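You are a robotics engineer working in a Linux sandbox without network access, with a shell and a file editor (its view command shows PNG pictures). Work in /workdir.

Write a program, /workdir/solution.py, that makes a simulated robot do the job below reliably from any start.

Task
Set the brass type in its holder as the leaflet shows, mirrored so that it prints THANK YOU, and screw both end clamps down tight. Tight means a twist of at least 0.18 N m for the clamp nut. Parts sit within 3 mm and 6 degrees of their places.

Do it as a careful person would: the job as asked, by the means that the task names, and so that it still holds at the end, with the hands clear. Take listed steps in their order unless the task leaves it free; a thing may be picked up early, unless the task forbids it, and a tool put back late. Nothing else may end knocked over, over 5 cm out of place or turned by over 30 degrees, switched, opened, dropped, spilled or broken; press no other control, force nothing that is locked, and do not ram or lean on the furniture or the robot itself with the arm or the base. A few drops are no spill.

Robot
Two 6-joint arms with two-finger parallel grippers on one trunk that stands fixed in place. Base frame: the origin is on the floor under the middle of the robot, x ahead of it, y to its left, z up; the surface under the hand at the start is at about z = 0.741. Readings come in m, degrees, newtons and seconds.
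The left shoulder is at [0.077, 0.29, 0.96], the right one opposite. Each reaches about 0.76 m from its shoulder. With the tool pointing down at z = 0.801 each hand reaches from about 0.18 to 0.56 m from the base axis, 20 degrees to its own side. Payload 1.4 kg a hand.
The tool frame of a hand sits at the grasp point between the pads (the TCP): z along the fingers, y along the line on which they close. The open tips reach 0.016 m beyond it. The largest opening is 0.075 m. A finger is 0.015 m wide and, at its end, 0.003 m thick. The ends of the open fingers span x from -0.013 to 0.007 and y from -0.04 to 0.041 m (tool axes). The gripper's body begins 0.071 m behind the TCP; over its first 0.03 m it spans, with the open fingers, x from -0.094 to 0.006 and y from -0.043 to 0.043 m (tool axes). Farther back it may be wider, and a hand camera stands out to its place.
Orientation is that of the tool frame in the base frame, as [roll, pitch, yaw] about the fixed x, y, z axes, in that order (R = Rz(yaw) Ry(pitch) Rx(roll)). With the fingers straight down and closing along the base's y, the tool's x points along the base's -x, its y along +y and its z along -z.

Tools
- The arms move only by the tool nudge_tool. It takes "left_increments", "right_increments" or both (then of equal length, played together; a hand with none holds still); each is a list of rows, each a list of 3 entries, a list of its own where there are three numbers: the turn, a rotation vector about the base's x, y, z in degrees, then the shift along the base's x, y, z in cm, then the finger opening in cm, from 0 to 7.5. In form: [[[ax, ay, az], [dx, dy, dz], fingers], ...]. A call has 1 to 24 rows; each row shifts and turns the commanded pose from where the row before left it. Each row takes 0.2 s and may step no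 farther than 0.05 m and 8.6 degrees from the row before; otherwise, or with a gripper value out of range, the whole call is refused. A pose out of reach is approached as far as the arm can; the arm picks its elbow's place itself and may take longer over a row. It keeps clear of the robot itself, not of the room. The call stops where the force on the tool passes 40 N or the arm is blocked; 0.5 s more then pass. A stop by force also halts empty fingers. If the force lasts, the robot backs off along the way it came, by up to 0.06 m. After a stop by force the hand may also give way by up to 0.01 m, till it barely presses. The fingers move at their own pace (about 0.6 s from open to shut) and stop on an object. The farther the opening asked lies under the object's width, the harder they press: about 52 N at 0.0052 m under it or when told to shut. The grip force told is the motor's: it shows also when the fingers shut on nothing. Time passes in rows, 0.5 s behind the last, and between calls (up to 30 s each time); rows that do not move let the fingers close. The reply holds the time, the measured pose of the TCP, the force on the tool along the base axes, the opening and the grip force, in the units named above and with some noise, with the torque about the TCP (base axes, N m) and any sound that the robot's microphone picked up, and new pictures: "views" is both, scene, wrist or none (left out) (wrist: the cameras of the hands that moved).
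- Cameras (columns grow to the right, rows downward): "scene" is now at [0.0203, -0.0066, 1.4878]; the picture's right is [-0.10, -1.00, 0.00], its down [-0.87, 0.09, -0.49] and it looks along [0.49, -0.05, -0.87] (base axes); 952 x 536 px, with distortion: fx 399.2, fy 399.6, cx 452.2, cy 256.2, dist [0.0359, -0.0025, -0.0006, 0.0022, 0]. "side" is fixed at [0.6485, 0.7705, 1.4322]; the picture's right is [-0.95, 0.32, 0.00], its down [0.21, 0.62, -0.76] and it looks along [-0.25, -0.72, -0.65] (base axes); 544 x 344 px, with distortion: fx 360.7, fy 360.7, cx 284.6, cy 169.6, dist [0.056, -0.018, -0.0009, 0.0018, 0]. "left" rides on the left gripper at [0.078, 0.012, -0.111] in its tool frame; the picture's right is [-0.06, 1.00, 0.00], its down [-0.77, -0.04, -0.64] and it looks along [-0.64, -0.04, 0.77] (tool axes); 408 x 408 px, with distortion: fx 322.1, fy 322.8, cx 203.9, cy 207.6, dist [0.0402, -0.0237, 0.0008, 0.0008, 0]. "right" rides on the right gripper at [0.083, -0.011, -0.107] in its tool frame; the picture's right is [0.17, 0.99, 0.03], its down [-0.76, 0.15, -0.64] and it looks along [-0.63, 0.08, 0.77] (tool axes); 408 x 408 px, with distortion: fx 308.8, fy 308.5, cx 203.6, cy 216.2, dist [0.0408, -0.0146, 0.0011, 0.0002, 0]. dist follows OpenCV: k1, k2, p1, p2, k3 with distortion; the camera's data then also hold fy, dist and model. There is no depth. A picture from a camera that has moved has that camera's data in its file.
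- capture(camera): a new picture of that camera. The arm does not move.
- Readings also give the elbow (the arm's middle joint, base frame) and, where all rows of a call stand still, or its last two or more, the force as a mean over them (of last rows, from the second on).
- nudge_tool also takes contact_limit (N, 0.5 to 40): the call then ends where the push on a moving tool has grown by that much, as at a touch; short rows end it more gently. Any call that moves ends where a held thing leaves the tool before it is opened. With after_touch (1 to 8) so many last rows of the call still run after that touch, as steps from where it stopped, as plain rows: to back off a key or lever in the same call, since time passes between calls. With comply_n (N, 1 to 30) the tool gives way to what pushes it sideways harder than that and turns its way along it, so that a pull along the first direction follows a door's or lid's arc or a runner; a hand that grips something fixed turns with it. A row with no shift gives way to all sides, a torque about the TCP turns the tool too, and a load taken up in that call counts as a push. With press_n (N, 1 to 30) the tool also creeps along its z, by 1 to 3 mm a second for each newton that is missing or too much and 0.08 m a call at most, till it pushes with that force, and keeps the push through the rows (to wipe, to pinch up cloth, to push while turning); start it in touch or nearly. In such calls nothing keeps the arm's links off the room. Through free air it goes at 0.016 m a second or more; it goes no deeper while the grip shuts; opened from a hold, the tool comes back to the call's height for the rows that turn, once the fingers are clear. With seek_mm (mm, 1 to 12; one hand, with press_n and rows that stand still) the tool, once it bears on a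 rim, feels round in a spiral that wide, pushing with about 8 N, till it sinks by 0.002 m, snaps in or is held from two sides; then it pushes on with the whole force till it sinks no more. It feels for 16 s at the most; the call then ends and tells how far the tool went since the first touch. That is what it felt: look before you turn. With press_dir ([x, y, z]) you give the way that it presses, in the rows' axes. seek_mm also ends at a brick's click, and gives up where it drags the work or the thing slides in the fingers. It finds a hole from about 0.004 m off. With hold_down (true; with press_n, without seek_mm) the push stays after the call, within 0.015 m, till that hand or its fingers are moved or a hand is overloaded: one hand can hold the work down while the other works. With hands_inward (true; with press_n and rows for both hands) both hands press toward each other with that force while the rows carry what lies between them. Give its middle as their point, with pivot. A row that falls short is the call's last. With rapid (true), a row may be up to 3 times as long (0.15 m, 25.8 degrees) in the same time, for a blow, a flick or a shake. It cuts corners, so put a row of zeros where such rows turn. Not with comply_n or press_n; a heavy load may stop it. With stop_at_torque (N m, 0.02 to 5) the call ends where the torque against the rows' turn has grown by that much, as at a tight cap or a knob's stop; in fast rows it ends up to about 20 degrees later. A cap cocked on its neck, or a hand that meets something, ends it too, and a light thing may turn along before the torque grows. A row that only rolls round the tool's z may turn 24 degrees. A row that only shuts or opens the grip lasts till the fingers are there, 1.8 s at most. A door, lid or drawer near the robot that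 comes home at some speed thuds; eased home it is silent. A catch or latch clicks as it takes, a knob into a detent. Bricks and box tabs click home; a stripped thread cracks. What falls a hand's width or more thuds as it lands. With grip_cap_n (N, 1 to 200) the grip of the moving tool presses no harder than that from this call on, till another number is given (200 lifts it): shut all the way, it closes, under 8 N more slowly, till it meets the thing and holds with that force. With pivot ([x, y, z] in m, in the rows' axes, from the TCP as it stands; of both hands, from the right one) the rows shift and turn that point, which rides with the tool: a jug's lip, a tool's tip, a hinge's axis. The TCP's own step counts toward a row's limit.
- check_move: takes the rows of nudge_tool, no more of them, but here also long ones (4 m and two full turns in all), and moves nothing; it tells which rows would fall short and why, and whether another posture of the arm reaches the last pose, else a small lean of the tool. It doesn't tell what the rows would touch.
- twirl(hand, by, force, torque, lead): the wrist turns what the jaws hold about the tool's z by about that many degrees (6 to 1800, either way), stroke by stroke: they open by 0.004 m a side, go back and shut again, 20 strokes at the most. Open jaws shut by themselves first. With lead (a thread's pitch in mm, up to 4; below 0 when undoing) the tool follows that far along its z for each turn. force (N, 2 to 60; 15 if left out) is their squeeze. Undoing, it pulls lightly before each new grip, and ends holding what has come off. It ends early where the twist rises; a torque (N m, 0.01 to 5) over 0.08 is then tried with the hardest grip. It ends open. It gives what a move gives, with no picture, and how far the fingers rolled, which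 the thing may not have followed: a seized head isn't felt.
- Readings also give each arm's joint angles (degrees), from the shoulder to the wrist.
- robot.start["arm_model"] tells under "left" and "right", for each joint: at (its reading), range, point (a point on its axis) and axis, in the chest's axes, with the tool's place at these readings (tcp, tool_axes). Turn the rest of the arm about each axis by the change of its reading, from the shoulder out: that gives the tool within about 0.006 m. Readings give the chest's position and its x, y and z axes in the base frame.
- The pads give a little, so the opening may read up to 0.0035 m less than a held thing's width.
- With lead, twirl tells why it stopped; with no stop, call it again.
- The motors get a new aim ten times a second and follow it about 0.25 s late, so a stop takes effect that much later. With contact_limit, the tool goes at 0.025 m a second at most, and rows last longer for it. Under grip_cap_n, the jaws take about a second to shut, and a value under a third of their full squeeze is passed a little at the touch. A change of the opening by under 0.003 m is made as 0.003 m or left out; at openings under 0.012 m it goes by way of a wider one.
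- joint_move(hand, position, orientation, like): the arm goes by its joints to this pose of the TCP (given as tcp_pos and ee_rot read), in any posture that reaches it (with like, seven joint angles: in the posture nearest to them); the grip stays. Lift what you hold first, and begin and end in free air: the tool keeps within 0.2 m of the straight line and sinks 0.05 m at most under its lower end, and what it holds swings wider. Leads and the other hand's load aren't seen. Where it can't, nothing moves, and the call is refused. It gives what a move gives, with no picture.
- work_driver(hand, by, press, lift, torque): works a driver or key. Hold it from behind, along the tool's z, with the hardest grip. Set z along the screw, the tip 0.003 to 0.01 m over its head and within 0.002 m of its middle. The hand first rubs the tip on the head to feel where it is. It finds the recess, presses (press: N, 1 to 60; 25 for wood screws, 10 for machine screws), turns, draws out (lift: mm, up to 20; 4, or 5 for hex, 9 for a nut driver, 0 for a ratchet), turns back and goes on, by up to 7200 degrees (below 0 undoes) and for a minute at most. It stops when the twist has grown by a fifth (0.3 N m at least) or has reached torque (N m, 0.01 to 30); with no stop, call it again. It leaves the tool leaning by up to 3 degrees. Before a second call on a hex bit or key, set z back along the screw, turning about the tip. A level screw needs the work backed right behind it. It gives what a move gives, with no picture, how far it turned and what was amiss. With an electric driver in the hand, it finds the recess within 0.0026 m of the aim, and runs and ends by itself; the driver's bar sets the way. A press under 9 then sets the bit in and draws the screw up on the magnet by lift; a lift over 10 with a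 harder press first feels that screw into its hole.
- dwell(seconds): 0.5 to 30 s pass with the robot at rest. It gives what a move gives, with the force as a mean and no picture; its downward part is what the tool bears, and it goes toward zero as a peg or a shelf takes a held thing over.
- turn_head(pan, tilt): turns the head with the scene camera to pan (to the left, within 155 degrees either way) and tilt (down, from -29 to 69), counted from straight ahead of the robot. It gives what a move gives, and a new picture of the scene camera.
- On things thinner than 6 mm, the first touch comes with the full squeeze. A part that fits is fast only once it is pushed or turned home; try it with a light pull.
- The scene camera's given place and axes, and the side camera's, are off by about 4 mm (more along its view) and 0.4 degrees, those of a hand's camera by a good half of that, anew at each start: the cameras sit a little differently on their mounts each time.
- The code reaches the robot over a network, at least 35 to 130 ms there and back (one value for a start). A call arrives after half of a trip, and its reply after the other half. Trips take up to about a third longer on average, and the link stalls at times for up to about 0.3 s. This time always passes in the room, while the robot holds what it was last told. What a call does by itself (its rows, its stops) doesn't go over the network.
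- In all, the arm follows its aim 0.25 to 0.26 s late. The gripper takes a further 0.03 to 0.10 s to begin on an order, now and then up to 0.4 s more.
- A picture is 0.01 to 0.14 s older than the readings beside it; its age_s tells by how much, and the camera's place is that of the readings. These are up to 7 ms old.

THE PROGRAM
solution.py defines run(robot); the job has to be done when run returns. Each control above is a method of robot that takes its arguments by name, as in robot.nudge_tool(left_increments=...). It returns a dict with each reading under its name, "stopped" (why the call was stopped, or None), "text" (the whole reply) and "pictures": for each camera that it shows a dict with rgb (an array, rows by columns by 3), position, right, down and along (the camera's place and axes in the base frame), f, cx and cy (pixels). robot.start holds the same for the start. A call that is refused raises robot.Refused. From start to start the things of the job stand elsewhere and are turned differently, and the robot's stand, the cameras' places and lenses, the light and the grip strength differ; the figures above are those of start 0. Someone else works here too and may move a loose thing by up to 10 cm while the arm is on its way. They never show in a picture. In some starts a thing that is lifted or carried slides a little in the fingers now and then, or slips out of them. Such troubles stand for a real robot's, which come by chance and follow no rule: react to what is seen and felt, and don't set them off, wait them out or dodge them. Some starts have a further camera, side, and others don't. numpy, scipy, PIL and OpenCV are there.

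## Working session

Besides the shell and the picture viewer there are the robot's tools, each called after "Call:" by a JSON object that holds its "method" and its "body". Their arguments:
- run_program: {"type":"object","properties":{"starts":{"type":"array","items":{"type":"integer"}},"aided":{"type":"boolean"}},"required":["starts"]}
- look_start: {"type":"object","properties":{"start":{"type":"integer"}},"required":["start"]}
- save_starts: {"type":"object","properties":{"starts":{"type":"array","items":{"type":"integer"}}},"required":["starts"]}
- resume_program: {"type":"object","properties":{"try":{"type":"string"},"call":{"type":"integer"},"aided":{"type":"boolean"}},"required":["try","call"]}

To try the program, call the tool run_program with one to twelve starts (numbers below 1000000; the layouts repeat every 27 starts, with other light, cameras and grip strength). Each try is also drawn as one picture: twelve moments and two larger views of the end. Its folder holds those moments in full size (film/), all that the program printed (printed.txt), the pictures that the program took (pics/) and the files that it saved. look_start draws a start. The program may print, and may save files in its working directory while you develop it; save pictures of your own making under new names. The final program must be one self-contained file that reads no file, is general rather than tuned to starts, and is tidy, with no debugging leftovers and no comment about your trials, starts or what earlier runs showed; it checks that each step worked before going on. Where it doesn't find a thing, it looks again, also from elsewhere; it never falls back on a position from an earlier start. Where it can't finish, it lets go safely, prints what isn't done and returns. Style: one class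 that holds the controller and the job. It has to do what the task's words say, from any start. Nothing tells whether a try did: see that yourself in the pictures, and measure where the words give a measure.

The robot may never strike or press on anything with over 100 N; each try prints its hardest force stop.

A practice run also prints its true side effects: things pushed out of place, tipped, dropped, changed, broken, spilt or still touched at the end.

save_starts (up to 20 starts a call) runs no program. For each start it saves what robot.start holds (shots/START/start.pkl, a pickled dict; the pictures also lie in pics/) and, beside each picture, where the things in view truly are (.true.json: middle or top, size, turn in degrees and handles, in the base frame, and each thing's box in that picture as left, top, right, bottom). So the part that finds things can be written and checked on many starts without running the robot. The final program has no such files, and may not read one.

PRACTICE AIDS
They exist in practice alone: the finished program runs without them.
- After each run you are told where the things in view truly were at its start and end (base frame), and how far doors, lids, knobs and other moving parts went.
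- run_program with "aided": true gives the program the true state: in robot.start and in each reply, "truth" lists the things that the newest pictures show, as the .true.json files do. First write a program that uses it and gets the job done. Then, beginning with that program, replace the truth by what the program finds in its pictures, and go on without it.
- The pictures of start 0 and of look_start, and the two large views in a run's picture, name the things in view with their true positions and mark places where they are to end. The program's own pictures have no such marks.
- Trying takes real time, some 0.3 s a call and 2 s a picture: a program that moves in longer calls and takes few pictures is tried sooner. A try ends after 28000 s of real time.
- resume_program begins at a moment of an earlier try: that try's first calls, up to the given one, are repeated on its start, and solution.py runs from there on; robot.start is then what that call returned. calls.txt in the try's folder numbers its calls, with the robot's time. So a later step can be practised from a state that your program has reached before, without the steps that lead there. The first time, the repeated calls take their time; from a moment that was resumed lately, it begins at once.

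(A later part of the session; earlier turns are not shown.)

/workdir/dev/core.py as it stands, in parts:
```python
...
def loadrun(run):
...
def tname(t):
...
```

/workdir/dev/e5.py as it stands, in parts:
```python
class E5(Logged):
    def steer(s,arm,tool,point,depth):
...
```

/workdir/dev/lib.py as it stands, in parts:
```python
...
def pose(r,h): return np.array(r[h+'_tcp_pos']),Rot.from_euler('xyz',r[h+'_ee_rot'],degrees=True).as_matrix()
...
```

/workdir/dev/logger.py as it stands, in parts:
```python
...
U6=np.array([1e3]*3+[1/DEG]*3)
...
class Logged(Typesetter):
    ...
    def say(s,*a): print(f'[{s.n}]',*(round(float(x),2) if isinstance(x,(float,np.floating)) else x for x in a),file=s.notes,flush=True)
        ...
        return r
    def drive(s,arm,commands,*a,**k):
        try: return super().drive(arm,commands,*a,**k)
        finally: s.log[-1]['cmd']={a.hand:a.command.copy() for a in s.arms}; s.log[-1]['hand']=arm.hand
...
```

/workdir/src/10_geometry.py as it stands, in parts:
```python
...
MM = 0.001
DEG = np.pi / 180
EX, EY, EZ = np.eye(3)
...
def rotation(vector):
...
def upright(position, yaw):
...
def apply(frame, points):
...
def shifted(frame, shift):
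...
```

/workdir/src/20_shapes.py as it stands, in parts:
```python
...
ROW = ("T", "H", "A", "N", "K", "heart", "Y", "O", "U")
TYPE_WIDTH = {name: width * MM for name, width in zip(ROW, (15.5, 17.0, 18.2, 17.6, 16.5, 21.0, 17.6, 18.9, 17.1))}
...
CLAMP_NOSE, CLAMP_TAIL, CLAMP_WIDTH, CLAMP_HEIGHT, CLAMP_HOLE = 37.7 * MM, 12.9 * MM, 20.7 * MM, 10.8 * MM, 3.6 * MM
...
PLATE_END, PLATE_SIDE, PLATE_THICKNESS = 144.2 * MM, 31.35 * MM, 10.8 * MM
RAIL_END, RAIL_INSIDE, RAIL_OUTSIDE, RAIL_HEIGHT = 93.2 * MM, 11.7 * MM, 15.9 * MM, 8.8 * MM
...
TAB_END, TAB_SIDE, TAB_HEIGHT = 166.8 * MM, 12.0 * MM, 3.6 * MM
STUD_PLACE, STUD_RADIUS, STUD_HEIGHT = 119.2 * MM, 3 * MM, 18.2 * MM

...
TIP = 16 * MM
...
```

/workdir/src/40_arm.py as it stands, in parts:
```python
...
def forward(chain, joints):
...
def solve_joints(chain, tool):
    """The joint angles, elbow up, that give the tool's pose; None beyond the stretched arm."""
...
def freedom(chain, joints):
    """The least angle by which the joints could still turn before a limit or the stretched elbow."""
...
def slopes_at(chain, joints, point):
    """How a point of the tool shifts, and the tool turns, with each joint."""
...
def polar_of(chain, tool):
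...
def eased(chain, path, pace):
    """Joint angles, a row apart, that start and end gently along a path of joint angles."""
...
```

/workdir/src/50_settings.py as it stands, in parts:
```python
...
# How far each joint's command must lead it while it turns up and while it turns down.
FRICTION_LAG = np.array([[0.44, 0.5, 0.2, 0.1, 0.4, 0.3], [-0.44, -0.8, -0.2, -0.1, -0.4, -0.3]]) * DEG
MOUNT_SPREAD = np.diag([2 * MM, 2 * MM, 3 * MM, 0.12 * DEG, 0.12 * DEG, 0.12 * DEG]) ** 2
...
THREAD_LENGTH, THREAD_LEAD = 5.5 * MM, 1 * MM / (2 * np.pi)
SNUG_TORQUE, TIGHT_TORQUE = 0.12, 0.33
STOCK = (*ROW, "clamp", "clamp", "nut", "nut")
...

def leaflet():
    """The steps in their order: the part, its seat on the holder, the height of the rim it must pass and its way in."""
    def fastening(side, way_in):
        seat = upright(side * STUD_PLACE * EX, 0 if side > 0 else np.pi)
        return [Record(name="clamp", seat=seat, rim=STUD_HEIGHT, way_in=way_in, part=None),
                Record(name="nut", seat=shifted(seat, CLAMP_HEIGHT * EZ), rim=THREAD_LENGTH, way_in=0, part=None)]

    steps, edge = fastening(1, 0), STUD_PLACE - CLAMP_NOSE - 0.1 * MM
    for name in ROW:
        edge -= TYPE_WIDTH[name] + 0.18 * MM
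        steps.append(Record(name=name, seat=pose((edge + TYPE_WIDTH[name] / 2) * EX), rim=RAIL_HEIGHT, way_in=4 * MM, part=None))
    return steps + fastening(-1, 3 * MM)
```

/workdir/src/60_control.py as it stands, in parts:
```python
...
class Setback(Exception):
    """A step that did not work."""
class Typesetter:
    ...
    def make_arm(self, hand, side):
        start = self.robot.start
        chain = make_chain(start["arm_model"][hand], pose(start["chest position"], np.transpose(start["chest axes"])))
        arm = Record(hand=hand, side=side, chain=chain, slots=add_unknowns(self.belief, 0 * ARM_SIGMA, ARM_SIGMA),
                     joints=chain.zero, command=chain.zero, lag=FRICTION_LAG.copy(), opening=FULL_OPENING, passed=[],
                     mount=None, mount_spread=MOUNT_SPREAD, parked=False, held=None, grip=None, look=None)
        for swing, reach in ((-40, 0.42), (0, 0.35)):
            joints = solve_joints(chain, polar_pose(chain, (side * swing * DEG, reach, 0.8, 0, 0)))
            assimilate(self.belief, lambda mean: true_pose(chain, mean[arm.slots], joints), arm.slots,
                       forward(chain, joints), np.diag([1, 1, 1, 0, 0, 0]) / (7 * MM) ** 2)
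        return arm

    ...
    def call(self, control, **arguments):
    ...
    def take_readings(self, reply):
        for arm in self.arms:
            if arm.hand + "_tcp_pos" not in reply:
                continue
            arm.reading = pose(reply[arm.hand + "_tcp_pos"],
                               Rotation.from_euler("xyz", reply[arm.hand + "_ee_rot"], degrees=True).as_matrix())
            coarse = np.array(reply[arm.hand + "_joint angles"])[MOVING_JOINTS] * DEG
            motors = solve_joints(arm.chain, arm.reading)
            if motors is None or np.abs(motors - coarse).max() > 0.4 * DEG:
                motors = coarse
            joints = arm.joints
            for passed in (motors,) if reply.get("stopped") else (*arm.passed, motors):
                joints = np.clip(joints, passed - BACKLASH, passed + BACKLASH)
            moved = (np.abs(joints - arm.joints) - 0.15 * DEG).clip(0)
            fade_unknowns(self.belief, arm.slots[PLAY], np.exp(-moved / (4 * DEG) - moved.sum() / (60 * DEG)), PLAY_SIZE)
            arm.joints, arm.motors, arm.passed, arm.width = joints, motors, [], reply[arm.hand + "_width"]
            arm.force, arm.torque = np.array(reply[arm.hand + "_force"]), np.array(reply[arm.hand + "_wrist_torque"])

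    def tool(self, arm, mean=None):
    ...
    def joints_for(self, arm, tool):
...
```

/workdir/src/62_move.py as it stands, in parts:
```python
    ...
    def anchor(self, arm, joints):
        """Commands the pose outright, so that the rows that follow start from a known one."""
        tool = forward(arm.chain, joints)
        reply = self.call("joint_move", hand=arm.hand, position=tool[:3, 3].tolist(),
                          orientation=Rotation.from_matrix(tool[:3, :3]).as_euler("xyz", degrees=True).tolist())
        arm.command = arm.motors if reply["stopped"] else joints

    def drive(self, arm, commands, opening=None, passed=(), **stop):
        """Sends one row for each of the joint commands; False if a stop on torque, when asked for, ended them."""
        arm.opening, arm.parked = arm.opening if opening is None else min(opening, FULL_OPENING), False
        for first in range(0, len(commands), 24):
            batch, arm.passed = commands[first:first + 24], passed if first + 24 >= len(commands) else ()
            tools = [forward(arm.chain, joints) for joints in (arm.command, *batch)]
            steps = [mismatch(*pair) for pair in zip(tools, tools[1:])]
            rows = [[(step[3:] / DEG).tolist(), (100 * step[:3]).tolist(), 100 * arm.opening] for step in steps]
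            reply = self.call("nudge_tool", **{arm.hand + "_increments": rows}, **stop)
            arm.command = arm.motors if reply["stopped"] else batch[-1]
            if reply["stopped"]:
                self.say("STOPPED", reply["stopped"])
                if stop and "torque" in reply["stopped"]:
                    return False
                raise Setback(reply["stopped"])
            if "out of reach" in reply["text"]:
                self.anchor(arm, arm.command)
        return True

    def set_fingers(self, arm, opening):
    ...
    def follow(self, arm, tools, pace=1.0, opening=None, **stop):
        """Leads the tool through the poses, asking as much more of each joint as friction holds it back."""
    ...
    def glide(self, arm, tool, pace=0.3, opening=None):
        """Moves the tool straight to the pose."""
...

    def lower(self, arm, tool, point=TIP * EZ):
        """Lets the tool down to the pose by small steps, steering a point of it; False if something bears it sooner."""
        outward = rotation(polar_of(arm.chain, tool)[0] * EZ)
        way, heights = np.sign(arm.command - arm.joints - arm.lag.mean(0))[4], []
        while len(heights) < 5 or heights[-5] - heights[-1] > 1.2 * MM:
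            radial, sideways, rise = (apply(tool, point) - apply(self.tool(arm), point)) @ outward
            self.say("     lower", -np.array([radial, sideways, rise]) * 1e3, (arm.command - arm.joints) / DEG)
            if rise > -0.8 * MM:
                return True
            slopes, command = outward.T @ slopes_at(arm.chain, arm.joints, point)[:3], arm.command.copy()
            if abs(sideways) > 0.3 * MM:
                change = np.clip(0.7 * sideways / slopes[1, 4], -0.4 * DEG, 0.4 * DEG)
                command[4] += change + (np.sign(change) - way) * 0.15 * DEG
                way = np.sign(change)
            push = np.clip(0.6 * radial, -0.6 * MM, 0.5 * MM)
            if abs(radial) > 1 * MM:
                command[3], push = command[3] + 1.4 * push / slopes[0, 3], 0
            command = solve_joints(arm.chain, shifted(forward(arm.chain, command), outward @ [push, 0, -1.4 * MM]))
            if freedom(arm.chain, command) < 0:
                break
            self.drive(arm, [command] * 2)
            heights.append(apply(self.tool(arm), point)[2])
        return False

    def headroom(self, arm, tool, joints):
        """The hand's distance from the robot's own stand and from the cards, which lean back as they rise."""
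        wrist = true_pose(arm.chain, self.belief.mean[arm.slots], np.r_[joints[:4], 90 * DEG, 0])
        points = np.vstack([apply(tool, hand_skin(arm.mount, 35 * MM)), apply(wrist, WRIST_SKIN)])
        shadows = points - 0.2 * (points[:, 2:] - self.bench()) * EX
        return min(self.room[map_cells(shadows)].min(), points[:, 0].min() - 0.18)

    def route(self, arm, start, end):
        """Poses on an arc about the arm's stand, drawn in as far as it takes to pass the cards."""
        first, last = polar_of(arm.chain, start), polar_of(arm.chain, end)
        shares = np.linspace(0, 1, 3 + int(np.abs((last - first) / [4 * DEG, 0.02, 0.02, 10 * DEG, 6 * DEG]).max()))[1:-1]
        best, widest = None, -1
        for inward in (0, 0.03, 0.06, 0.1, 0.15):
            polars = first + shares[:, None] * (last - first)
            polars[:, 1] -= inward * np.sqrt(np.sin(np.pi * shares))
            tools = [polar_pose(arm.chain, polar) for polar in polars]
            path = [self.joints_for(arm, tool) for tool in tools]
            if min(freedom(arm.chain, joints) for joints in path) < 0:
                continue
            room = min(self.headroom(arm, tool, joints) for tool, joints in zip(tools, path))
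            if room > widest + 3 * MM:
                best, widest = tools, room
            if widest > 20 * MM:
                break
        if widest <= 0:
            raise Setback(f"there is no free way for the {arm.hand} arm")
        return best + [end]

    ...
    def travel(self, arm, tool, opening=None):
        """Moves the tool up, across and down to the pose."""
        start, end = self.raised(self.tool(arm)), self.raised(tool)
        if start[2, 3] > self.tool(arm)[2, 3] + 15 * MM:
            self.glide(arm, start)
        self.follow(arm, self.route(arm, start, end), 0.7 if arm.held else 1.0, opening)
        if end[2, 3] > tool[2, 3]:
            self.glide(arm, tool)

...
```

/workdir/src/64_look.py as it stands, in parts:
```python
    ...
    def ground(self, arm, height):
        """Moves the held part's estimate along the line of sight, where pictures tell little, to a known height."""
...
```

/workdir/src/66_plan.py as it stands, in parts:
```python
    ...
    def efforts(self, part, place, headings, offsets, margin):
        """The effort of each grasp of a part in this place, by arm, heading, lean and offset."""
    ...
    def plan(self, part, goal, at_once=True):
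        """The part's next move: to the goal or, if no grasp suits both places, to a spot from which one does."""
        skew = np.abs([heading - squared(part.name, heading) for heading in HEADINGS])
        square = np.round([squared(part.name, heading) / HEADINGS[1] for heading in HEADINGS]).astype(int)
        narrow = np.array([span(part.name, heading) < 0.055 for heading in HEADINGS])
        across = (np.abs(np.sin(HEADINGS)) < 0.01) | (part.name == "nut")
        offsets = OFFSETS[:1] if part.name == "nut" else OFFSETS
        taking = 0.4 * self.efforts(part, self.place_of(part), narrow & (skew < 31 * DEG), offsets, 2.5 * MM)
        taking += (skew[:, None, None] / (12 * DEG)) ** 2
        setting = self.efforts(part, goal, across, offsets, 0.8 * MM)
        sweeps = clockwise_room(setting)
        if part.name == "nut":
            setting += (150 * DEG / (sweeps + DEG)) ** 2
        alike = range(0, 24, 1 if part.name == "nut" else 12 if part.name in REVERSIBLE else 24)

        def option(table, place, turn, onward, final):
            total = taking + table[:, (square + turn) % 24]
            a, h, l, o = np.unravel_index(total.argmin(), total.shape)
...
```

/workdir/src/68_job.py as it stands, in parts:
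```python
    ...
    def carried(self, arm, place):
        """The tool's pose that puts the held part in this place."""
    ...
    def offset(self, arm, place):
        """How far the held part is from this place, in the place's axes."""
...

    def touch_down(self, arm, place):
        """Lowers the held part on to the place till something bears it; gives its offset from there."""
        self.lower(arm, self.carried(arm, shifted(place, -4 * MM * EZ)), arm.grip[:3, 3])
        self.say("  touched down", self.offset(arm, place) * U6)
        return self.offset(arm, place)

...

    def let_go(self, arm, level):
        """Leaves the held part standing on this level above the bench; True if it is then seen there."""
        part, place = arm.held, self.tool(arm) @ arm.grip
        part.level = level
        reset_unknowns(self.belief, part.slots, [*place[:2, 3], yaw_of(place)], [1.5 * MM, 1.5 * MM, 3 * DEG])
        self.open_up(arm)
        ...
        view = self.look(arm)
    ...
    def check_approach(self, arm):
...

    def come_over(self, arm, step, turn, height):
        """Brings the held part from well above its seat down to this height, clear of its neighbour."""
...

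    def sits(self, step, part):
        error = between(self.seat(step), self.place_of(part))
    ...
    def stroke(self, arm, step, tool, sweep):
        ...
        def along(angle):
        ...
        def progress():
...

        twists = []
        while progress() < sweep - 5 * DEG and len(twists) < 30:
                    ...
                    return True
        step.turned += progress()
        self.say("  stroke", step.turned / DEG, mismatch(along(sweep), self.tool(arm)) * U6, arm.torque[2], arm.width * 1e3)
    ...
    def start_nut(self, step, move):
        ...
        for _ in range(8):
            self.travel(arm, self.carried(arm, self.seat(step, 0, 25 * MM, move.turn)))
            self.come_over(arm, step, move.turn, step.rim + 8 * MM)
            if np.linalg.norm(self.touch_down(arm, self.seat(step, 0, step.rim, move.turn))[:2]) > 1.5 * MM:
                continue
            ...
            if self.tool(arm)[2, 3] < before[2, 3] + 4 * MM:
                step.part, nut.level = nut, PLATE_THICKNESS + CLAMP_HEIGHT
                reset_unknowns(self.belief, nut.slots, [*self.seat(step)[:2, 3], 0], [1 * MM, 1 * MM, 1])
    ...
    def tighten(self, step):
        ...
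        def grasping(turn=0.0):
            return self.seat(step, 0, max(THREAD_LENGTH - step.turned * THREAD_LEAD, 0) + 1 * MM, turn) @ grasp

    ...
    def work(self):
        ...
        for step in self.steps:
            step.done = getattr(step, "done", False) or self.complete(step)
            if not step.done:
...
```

```bash
cd /workdir/dev; python3 show.py 031_start2 3 3 485 490 492 crop=70; python3 notes.py 031_start2 483 509 low fit;  python3 - <<'E'
from core import *
L=loadrun('031_start2')
for e in L[485:493]:
    if e['r']['pictures']:
        for t in e['r']['truth']:
            if tname(t) in ('N','A'): print(e['n'],tname(t),t['centre'],t['yaw'],t['tilt'])
E
```

```text
     lower -1.9 0.4 0.8
[483] grasp error [ 1.3 -0.1 -1.6 -0.4 0.3 0.3]
[484] width 19.8 21.0
[485] fit grip 0.93 82 [ 1.7 0. 0.6 0.2 -2.8 0.2]
[485] moved by closing [-0. -0.5 0. -0.5 -0. 14.8]
[490] fit grip 0.91 82 [-0.9 -0. -0.4 0.1 0. 0. ]
[490] fit holder 0.98 152 [-0.5 0.4 0.2 -0. 0.2 0.1]
[492] fit grip 0.90 82 [-0.6 -0. -0.3 0.1 -0.1 0.1]
[492] fit holder 0.96 145 [ 0.2 0. -0.5 0.1 0.1 0.1]
[492] over [-4.5 -5.7 20.4 -0.8 0.2 -0.1]
     lower -2.7 6.8 24.4 | -2.8 7.2 17.6 | -1.6 5.7 14.8 | 0.1 4.5 13.7 | -0.3 4.3 12.8 | -0.4 4.3 12.6 | -0.4 4.1 12.4 | 1.3 1.7 8.4 | 1.8 1.1 7.3 | 1.7 1.2 5.5 | 1.6 0.8 4.8 | 1.7 0.9 4.7 | 1.7 0.9 4.6
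[505] touched down [-1.3 1.1 0.4 0.7 -1.5 -0.6]
[509] fit holder 0.96 188 [ 0.3 1. 1.5 -0. 0.1 -0. ]
[509] fit track N 0.99 62 [-2.3 -0.9 -0.9 0.1 0. -0.1]
[509] SITS N [-2.2 0.3 0. 0. 0. -0.8]
[509] CHECKPOINT step K
[509] MOVE K right 180.0 15.0 4.0 True 1.25
485 A [0.482, -0.079, 0.765] -91.0 0
485 N [0.61, -0.332, 0.753] -17.0 2
490 A [0.482, -0.079, 0.765] -91.0 0
490 N [0.478, -0.062, 0.797] 90.0 3
492 A [0.482, -0.077, 0.766] -90.0 8
492 N [0.477, -0.059, 0.785] 90.0 2
```

View /tmp/m.png

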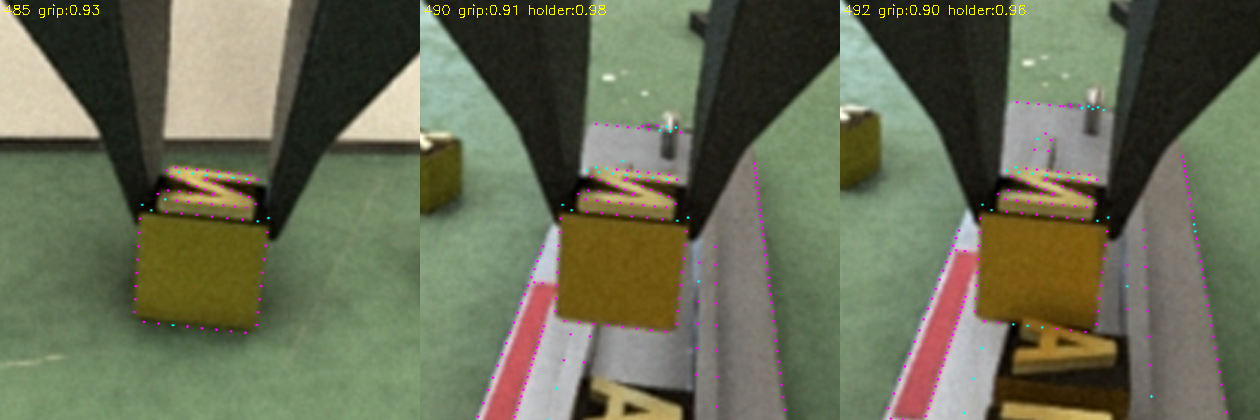

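```bash
cd /workdir; cat > dev/ed.py <<'E'
import glob
def F(n): return glob.glob(f'/workdir/src/{n}_*')[0]
def sub(n,a,b):
    s=open(F(n)).read(); assert s.count(a)>=1,(n,a); open(F(n),'w').write(s.replace(a,b))
def cut(n,a,b,new):
    s=open(F(n)).read(); i=s.index(a); j=s.index(b,i) if b else len(s); open(F(n),'w').write(s[:i]+new+s[j:])
E
cd dev; python3 - <<'E'
from ed import *
sub(20,'STUD_PLACE, STUD_RADIUS','# The plate\'s rim is bevelled, so the parts stand this far above the edges that show.\nBEVEL = 1.2 * MM\nSTUD_PLACE, STUD_RADIUS')
cut(50,'def leaflet',None,'''def leaflet():
    """The steps in their order.

    Each names the part, its seat on the holder, the height of the rim that it must pass, how far to the left
    it keeps while it passes its neighbour's top, and how far to the right it is then eased.
    """
    def step(name, seat, rim, way_in=0.0, snug=0.0):
        return Record(name=name, seat=seat, rim=rim, way_in=way_in, snug=snug, part=None, turned=0.0, done=False)

    def fastening(side, way_in):
        seat, rim = upright((side * STUD_PLACE, 0, BEVEL), 0 if side > 0 else np.pi), STUD_HEIGHT - BEVEL
        return [step("clamp", seat, rim, way_in), step("nut", shifted(seat, CLAMP_HEIGHT * EZ), THREAD_LENGTH)]

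    steps, edge = fastening(1, 0), STUD_PLACE - CLAMP_NOSE
    gap = (2 * edge - sum(TYPE_WIDTH.values())) / (len(ROW) + 1)
    for name in ROW:
        edge -= TYPE_WIDTH[name] + gap
        steps.append(step(name, pose((edge + TYPE_WIDTH[name] / 2, 0, BEVEL)), RAIL_HEIGHT - BEVEL, 3.5 * MM, 0.8 * MM))
    return steps + fastening(-1, 2 * MM)
''')
sub(50,'[[0.44, 0.5, 0.2, 0.1, 0.4, 0.3], [-0.44, -0.8, -0.2, -0.1, -0.4, -0.3]]','[[0.44, 0.55, 0.2, 0.25, 0.35, 0.3], [-0.44, -0.9, -0.3, -0.2, -0.4, -0.3]]')
sub(60,'parked=False, held','parked=False, adrift=True, held')
sub(60,'''            arm.force, arm.torque = np.array''','''            if reply.get("stopped"):
                arm.command, arm.adrift = motors, True
            arm.force, arm.torque = np.array''')
cut(62,'        reply = self.call("joint_move"','    def drive(','''        arm.command, arm.adrift = joints, False
        self.call("joint_move", hand=arm.hand, position=tool[:3, 3].tolist(),
                  orientation=Rotation.from_matrix(tool[:3, :3]).as_euler("xyz", degrees=True).tolist())

''')
sub(62,'''            reply = self.call("nudge_tool", **{arm.hand + "_increments": rows}, **stop)
            arm.command = arm.motors if reply["stopped"] else batch[-1]
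''','''            arm.command = batch[-1]
            reply = self.call("nudge_tool", **{arm.hand + "_increments": rows}, **stop)
''')
sub(62,'''        self.follow(arm, self.route(arm, start, end)''','''        if arm.adrift:
            self.anchor(arm, arm.command)
        self.follow(arm, self.route(arm, start, end)''')
sub(62,'for inward in (0, 0.03, 0.06, 0.1, 0.15):','for inward in (0, 0.03, -0.03, 0.06, -0.06, 0.1, -0.1, 0.15, -0.15):')
sub(62,'drawn in as far as it takes to pass the cards','drawn in or out as far as it takes to pass the cards and the robot')
cut(62,'    def lower(','    def headroom(','''    def lower(self, arm, tool, point=TIP * EZ):
        """Lets the tool down by small steps, steering a point of it with the wrist, till it is at the pose or borne."""
        outward = rotation(polar_of(arm.chain, tool)[0] * EZ)
        way, heights = np.sign(arm.command - arm.joints - arm.lag.mean(0))[4], []
        while len(heights) < 5 or heights[-5] - heights[-1] > 1.2 * MM:
            radial, sideways, rise = (apply(tool, point) - apply(self.tool(arm), point)) @ outward
            self.say("     lower", -np.array([radial, sideways, rise]) * 1e3, (arm.command - arm.joints) / DEG)
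            in_line = np.hypot(radial, sideways) < 1.4 * MM + max(-rise, 0) / 2
            if in_line and rise > -0.8 * MM:
                return
            slopes, command = outward.T @ slopes_at(arm.chain, arm.joints, point)[:3], arm.command.copy()
            if abs(sideways) > 0.3 * MM:
                change = np.clip(0.7 * sideways / slopes[1, 4], -0.4 * DEG, 0.4 * DEG)
                command[4] += change + (np.sign(change) - way) * 0.15 * DEG
                way = np.sign(change)
            push = 0.55 * radial
            if abs(radial) > 1 * MM:
                command[3] += np.sign(radial) * np.clip(0.4 * abs(radial), 0.7 * MM, 1.6 * MM) / slopes[0, 3]
                push = 0
            command = solve_joints(arm.chain, shifted(forward(arm.chain, command), outward @ [push, 0, -1.4 * MM * in_line]))
            if freedom(arm.chain, command) < 0:
                return
            self.drive(arm, [command] * 2)
            heights.append(apply(self.tool(arm), point)[2])

''')
cut(68,'    def touch_down(','    def let_go(','''    def steer(self, arm, place):
        self.lower(arm, self.carried(arm, place), arm.grip[:3, 3])

    def touch_down(self, arm, place):
        """Lowers the held part on to the place till something bears it; gives its offset from there."""
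        self.steer(arm, shifted(place, -7 * MM * EZ))
        self.say("  touched down", self.offset(arm, place) * U6)
        return self.offset(arm, place)

    def ease(self, arm):
        """Takes the strain off the joints, so that the hand does not spring away when it opens."""
        self.drive(arm, [arm.joints + (arm.command - arm.joints).clip(*arm.lag[::-1])])

    def open_up(self, arm):
        self.ease(arm)
        arm.held = None
        self.set_fingers(arm, arm.width + 12 * MM)

''')
cut(68,'    def come_over(','    def sits(','''    def come_over(self, arm, step, turn):
        """Brings the held part from well above its seat past its neighbour's top and down to the rim."""
        above, near = (self.seat(step, step.way_in, height - step.seat[2, 3], turn) for height in (46 * MM, 30 * MM))
        self.travel(arm, self.carried(arm, above))
        self.check_approach(arm)
        self.glide(arm, self.carried(arm, near), 0.15)
        self.check_approach(arm)
        self.say("  over", self.offset(arm, self.seat(step, turn=turn)) * U6)
        for height in (25 * MM, 19.5 * MM) if step.way_in else ():
            self.steer(arm, self.seat(step, step.way_in, height, turn))
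        self.steer(arm, self.seat(step, step.snug, step.rim + 1.5 * MM, turn))

    def insert(self, step, move):
        """Sets the held type or clamp down in its seat, and tries anew whenever it lands on a rim or beside its place."""
        arm, part, inside = move.arm, move.arm.held, False
        for attempt in range(10):
            if inside:
                self.follow(arm, [self.carried(arm, self.seat(step, -step.snug, height, move.turn)) for height in (7 * MM, 5 * MM)], 0.1)
            else:
                self.come_over(arm, step, move.turn)
            inside = self.touch_down(arm, self.seat(step, -step.snug, 0, move.turn))[2] < 3 * MM
            if not inside:
                continue
            self.ease(arm)
            self.check_approach(arm)
            self.say("  eased", self.offset(arm, self.seat(step)) * U6)
            self.ground(arm, self.seat(step)[2, 3])
            self.say("  grounded", self.offset(arm, self.seat(step)) * U6)
            if step.name == "clamp" or abs(self.offset(arm, self.seat(step, -0.5 * MM))[0]) < (1.2 + 0.15 * attempt) * MM:
                if self.let_go(arm, PLATE_THICKNESS + BEVEL) and self.sits(step, part):
                    step.part = part
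                return
        raise Setback(f"the {step.name} did not go into its seat")

''')
cut(68,'        twists = []','        step.turned += progress()','''        for _ in range(10):
            angles = np.linspace(progress(), sweep, 30)[1:]
            if angles[0] > sweep - 5 * DEG or self.follow(arm, [along(a) for a in angles], 0.8, stop_at_torque=SNUG_TORQUE):
                break
            twists = []
            for angle in np.arange(progress(), sweep, 3 * DEG)[1:]:
                self.drive(arm, [self.joints_for(arm, along(angle))] * 2)
                twists.append(arm.torque[2])
                self.say("   twist", (step.turned + angle) / DEG, (angle - progress()) / DEG, arm.torque * 100, arm.force)
                if any(len(twists) >= count and min(twists[-count:]) > least for count, least in TIGHT):
                    self.say("TIGHT", (step.turned + progress()) / DEG, np.array(twists) * 100)
                    return True
                if len(twists) > 1 and max(twists[-2:]) < 0.14:
                    break
''')
sub(50,'SNUG_TORQUE, TIGHT_TORQUE = 0.12, 0.33','SNUG_TORQUE = 0.16\n# A nut is tight once so many small turns in a row have each taken more than this twist.\nTIGHT = ((2, 0.33), (7, 0.22))')
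sub(68,'''            self.travel(arm, self.carried(arm, self.seat(step, 0, 25 * MM, move.turn)))
            self.come_over(arm, step, move.turn, step.rim + 8 * MM)
''','''            self.come_over(arm, step, move.turn)
''')
sub(68,'nut, PLATE_THICKNESS + CLAMP_HEIGHT','nut, PLATE_THICKNESS + step.seat[2, 3]')
sub(68,'THREAD_LEAD, 0) + 1 * MM, turn)','THREAD_LEAD, 0) + 0.5 * MM, turn)')
sub(68,'getattr(step, "done", False) or','step.done or')
sub(66,'self.efforts(part, goal, across, offsets, 0.8 * MM)','self.efforts(part, goal, across, offsets, 1.2 * MM)')
E
cd ..; python3 dev/build.py -
```

```text
(no output)
```

Call:
{"method": "run_program", "body": {"starts": [28,30,31,32,33,38], "aided": true}}

```text
start 28: the program ran to its end; ended at 1705 s after 1140 calls; force stops 0; side effects: none; picture: runs/032_start28/film.png
truly, at the start (base frame, m): letter t type middle [0.521, -0.175, 0.75], turned -25.0 degrees; letter h type middle [0.403, -0.1, 0.75], turned 166.0 degrees; letter a type middle [0.511, 0.405, 0.75], turned -177.0 degrees; letter n type middle [0.54, 0.335, 0.75], turned -124.0 degrees; letter k type middle [0.386, 0.085, 0.75], turned 124.0 degrees; heart type middle [0.581, -0.155, 0.75], turned -24.0 degrees; letter y type middle [0.585, 0.132, 0.75], turned 126.0 degrees; letter o type middle [0.654, 0.223, 0.75], turned -45.0 degrees; letter u type middle [0.568, 0.171, 0.75], turned -171.0 degrees; end clamp middle [0.429, 0.037, 0.744], turned -71.0 degrees; end clamp middle [0.573, 0.469, 0.744], turned 119.0 degrees; clamp nut middle [0.441, -0.132, 0.745], turned -153.0 degrees; clamp nut middle [0.54, -0.254, 0.745], turned 118.0 degrees
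truly, at the end (base frame, m): letter t type middle [0.484, 0.01, 0.762], turned -96.0 degrees; letter h type middle [0.486, 0.027, 0.762], turned -96.0 degrees; letter a type middle [0.488, 0.045, 0.762], turned -96.0 degrees; letter n type middle [0.49, 0.063, 0.762], turned 84.0 degrees; letter k type middle [0.492, 0.08, 0.762], turned -96.0 degrees; heart type middle [0.494, 0.098, 0.762], turned -96.0 degrees; letter y type middle [0.496, 0.119, 0.762], turned -96.0 degrees; letter o type middle [0.499, 0.137, 0.762], turned 84.0 degrees; letter u type middle [0.501, 0.156, 0.762], turned -97.0 degrees; end clamp middle [0.505, 0.192, 0.756], turned 84.0 degrees; end clamp middle [0.48, -0.023, 0.756], turned -96.0 degrees; clamp nut middle [0.479, -0.034, 0.768], turned 20.0 degrees; clamp nut middle [0.506, 0.203, 0.768], turned 21.0 degrees; glitter jar middle [0.656, -0.541, 0.767], turned -121.0 degrees
O: the O is not where it was
calls 1140 pics 169 t 1704 real 1618 cpu 45

start 30: the program ran to its end; ended at 1694 s after 1164 calls; force stops 0; side effects: none; picture: runs/032_start30/film.png
truly, at the start (base frame, m): letter t type middle [0.398, 0.42, 0.747], turned -90.0 degrees; letter h type middle [0.353, 0.064, 0.747], turned -177.0 degrees; letter a type middle [0.316, -0.056, 0.747], turned 141.0 degrees; letter n type middle [0.62, -0.204, 0.747], turned 106.0 degrees; letter k type middle [0.65, 0.042, 0.747], turned 93.0 degrees; heart type middle [0.286, 0.28, 0.747], turned -47.0 degrees; letter y type middle [0.538, 0.287, 0.747], turned -102.0 degrees; letter o type middle [0.545, 0.153, 0.747], turned 60.0 degrees; letter u type middle [0.363, 0.165, 0.747], turned 152.0 degrees; end clamp middle [0.538, 0.206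, 0.741], turned -167.0 degrees; end clamp middle [0.402, -0.234, 0.741], turned 18.0 degrees; clamp nut middle [0.494, -0.155, 0.741], turned 92.0 degrees; clamp nut middle [0.393, 0.002, 0.741], turned 112.0 degrees; leaflet middle [0.706, 0.398, 0.868], turned -91.0 degrees
truly, at the end (base frame, m): letter t type middle [0.454, 0.019, 0.759], turned -83.0 degrees; letter h type middle [0.452, 0.035, 0.759], turned -83.0 degrees; letter a type middle [0.45, 0.053, 0.759], turned -84.0 degrees; letter n type middle [0.448, 0.072, 0.759], turned -84.0 degrees; letter k type middle [0.446, 0.089, 0.759], turned -84.0 degrees; heart type middle [0.443, 0.107, 0.759], turned -83.0 degrees; letter y type middle [0.442, 0.127, 0.759], turned -83.0 degrees; letter o type middle [0.439, 0.145, 0.759], turned -84.0 degrees; letter u type middle [0.437, 0.163, 0.759], turned -84.0 degrees; end clamp middle [0.433, 0.198, 0.753], turned 96.0 degrees; end clamp middle [0.458, -0.014, 0.753], turned -83.0 degrees; clamp nut middle [0.432, 0.211, 0.764], turned 38.0 degrees; clamp nut middle [0.459, -0.027, 0.764], turned -94.0 degrees; leaflet middle [0.706, 0.398, 0.868], turned -91.0 degrees
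clamp: stopped in row 6 (right hand): the held thing left the tool; the commanded pose is now the measured one
clamp: the clamp is not where it was
heart: stopped in row 6 (left hand): the held thing left the tool; the commanded pose is now the measured one
calls 1164 pics 169 t 1694 real 1608 cpu 49

start 31: the program ran to its end; ended at 1678 s after 1138 calls; force stops 0; side effects: none; picture: runs/032_start31/film.png
truly, at the start (base frame, m): letter t type middle [0.573, -0.262, 0.743], turned 55.0 degrees; letter h type middle [0.533, 0.041, 0.743], turned -97.0 degrees; letter a type middle [0.358, 0.126, 0.743], turned 51.0 degrees; letter n type middle [0.544, -0.02, 0.743], turned -127.0 degrees; letter k type middle [0.519, 0.24, 0.743], turned 109.0 degrees; heart type middle [0.642, -0.007, 0.743], turned 74.0 degrees; letter y type middle [0.57, 0.208, 0.743], turned 79.0 degrees; letter o type middle [0.35, -0.167, 0.743], turned -3.0 degrees; letter u type middle [0.582, -0.187, 0.743], turned -108.0 degrees; end clamp middle [0.439, -0.182, 0.737], turned -122.0 degrees; end clamp middle [0.581, 0.098, 0.737], turned 165.0 degrees; clamp nut middle [0.622, -0.135, 0.737], turned -177.0 degrees; clamp nut middle [0.538, -0.162, 0.737], turned -79.0 degrees
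truly, at the end (base frame, m): letter t type middle [0.49, -0.017, 0.755], turned -87.0 degrees; letter h type middle [0.489, -0.001, 0.755], turned -87.0 degrees; letter a type middle [0.488, 0.017, 0.755], turned -88.0 degrees; letter n type middle [0.487, 0.035, 0.755], turned -88.0 degrees; letter k type middle [0.487, 0.053, 0.755], turned -88.0 degrees; heart type middle [0.485, 0.072, 0.755], turned -88.0 degrees; letter y type middle [0.484, 0.092, 0.755], turned -88.0 degrees; letter o type middle [0.484, 0.11, 0.755], turned -88.0 degrees; letter u type middle [0.482, 0.128, 0.755], turned -88.0 degrees; end clamp middle [0.492, -0.051, 0.749], turned -87.0 degrees; end clamp middle [0.481, 0.165, 0.749], turned 93.0 degrees; clamp nut middle [0.48, 0.177, 0.76], turned 91.0 degrees; clamp nut middle [0.492, -0.062, 0.76], turned 147.0 degrees
clamp: the clamp is not where it was
calls 1138 pics 160 t 1678 real 1584 cpu 38

start 32: the program ran to its end; ended at 1642 s after 1040 calls; force stops 0; side effects: none; picture: runs/032_start32/film.png
truly, at the start (base frame, m): letter t type middle [0.428, 0.29, 0.755], turned -108.0 degrees; letter h type middle [0.579, 0.085, 0.755], turned -30.0 degrees; letter a type middle [0.618, 0.33, 0.755], turned 156.0 degrees; letter n type middle [0.536, 0.253, 0.755], turned -135.0 degrees; letter k type middle [0.599, -0.009, 0.755], turned -172.0 degrees; heart type middle [0.538, 0.118, 0.755], turned -149.0 degrees; letter y type middle [0.365, -0.189, 0.755], turned 24.0 degrees; letter o type middle [0.554, 0.186, 0.755], turned -176.0 degrees; letter u type middle [0.333, 0.074, 0.755], turned 95.0 degrees; end clamp middle [0.481, -0.163, 0.749], turned -145.0 degrees; end clamp middle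 [0.388, 0.182, 0.749], turned 175.0 degrees; clamp nut middle [0.556, -0.273, 0.75], turned 131.0 degrees; clamp nut middle [0.602, -0.128, 0.75], turned 23.0 degrees
truly, at the end (base frame, m): letter t type middle [0.477, 0.034, 0.767], turned -93.0 degrees; letter h type middle [0.477, 0.051, 0.767], turned -93.0 degrees; letter a type middle [0.478, 0.068, 0.767], turned -93.0 degrees; letter n type middle [0.478, 0.086, 0.767], turned -92.0 degrees; letter k type middle [0.48, 0.103, 0.767], turned -92.0 degrees; heart type middle [0.48, 0.123, 0.767], turned -92.0 degrees; letter y type middle [0.481, 0.142, 0.767], turned -92.0 degrees; letter o type middle [0.481, 0.161, 0.767], turned -92.0 degrees; letter u type middle [0.482, 0.181, 0.767], turned -93.0 degrees; end clamp middle [0.475, 0.001, 0.761], turned -93.0 degrees; end clamp middle [0.484, 0.216, 0.761], turned 88.0 degrees; clamp nut middle [0.475, -0.011, 0.773], turned -17.0 degrees; clamp nut middle [0.484, 0.228, 0.773], turned -38.0 degrees
clamp: the clamp is not where it was
calls 1040 pics 147 t 1642 real 1529 cpu 36

start 33: the program ran to its end; ended at 1547 s after 982 calls; force stops 0; side effects: none; picture: runs/032_start33/film.png
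truly, at the start (base frame, m): letter t type middle [0.542, 0.374, 0.746], turned 69.0 degrees; letter h type middle [0.646, 0.335, 0.746], turned -29.0 degrees; letter a type middle [0.423, 0.123, 0.746], turned 171.0 degrees; letter n type middle [0.369, -0.02, 0.746], turned 24.0 degrees; letter k type middle [0.374, 0.403, 0.746], turned -89.0 degrees; heart type middle [0.637, 0.124, 0.746], turned 59.0 degrees; letter y type middle [0.583, 0.106, 0.746], turned 169.0 degrees; letter o type middle [0.559, 0.34, 0.746], turned -67.0 degrees; letter u type middle [0.383, 0.109, 0.746], turned -92.0 degrees; end clamp middle [0.37, -0.128, 0.74], turned 14.0 degrees; end clamp middle [0.419, 0.339, 0.74], turned 61.0 degrees; clamp nut middle [0.501, -0.135, 0.74], turned 47.0 degrees; clamp nut middle [0.697, -0.096, 0.74], turned 103.0 degrees
truly, at the end (base frame, m): letter t type middle [0.531, 0.055, 0.758], turned -90.0 degrees; letter h type middle [0.531, 0.071, 0.758], turned -90.0 degrees; letter a type middle [0.531, 0.089, 0.758], turned -90.0 degrees; letter n type middle [0.531, 0.107, 0.758], turned 90.0 degrees; letter k type middle [0.53, 0.124, 0.758], turned -90.0 degrees; heart type middle [0.531, 0.143, 0.758], turned -90.0 degrees; letter y type middle [0.531, 0.162, 0.758], turned -90.0 degrees; letter o type middle [0.531, 0.182, 0.758], turned 91.0 degrees; letter u type middle [0.531, 0.201, 0.758], turned -91.0 degrees; end clamp middle [0.531, 0.235, 0.752], turned 89.0 degrees; end clamp middle [0.531, 0.021, 0.752], turned -90.0 degrees; clamp nut middle [0.531, 0.009, 0.763], turned -177.0 degrees; clamp nut middle [0.53, 0.248, 0.763], turned 17.0 degrees
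calls 982 pics 137 t 1547 real 1497 cpu 31

start 38: the program ran to its end; ended at 1836 s after 1253 calls; force stops 0; side effects: none; picture: runs/032_start38/film.png
truly, at the start (base frame, m): letter t type middle [0.423, -0.152, 0.744], turned -30.0 degrees; letter h type middle [0.398, 0.048, 0.744], turned -90.0 degrees; letter a type middle [0.484, -0.193, 0.744], turned -137.0 degrees; letter n type middle [0.671, 0.053, 0.744], turned -146.0 degrees; letter k type middle [0.631, 0.076, 0.744], turned 137.0 degrees; heart type middle [0.545, 0.131, 0.744], turned -68.0 degrees; letter y type middle [0.363, -0.1, 0.744], turned -167.0 degrees; letter o type middle [0.582, -0.304, 0.744], turned -51.0 degrees; letter u type middle [0.692, -0.249, 0.744], turned 24.0 degrees; end clamp middle [0.459, -0.107, 0.738], turned 106.0 degrees; end clamp middle [0.622, -0.137, 0.738], turned -6.0 degrees; clamp nut middle [0.537, -0.48, 0.738], turned 46.0 degrees; clamp nut middle [0.54, 0.242, 0.738], turned 46.0 degrees
truly, at the end (base frame, m): letter t type middle [0.548, -0.138, 0.756], turned -86.0 degrees; letter h type middle [0.547, -0.121, 0.756], turned -86.0 degrees; letter a type middle [0.546, -0.104, 0.756], turned -86.0 degrees; letter n type middle [0.544, -0.086, 0.756], turned 94.0 degrees; letter k type middle [0.543, -0.069, 0.756], turned -86.0 degrees; heart type middle [0.542, -0.05, 0.756], turned -86.0 degrees; letter y type middle [0.54, -0.03, 0.756], turned -86.0 degrees; letter o type middle [0.539, -0.011, 0.756], turned 94.0 degrees; letter u type middle [0.538, 0.008, 0.756], turned -86.0 degrees; end clamp middle [0.549, -0.171, 0.75], turned -86.0 degrees; end clamp middle [0.535, 0.044, 0.75], turned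 96.0 degrees; clamp nut middle [0.551, -0.183, 0.761], turned -102.0 degrees; clamp nut middle [0.535, 0.056, 0.761], turned -43.0 degrees
calls 1253 pics 167 t 1836 real 1792 cpu 37
```

```bash
cd /workdir; ls; ls dev dev/src; wc -l dev/src/*; ls -d */ | head -50; nproc
```

```text
dev
pics
runs
shots
solution.py
src
start0
dev:
build.py
core.py
cp.py
e1.py
e10.py
e11.py
e2.py
e3.py
e4.py
e5.py
e6.py
e7.py
e8.py
e9.py
ed.py
exp_arm.py
exp_head.py
finger.pkl
fit_finger.py
fit_holder.py
ikfit.py
ikfit2.py
ikfit3.py
lib.py
logger.py
meas.pkl
meas2.pkl
mont.py
notes.py
plot.py
show.py
t_armfit.py
t_armfit2.py
t_armfit3.py
t_dbg.py
t_dims.py
t_hand.py
t_hold.py
t_hold2.py
t_hold3.py
t_hold4.py
t_ik.py
t_lag.py
t_lag2.py
t_low.py
t_meas.py
t_parts.py
t_plan.py
t_play.py
t_plot.py
t_prof.py
t_refit.py
t_replay.py
t_scene.py
t_var.py
dev/
pics/
runs/
shots/
src/
start0/
2ls: cannot access 'dev/src': No such file or directory
wc: 'dev/src/*': No such file or directory
```

```bash
cd /workdir; cat dev/src/50_settings.py dev/src/60_control.py dev/src/62_move.py
```

```text
cat: dev/src/50_settings.py: No such file or directory
cat: dev/src/60_control.py: No such file or directory
cat: dev/src/62_move.py: No such file or directory
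```

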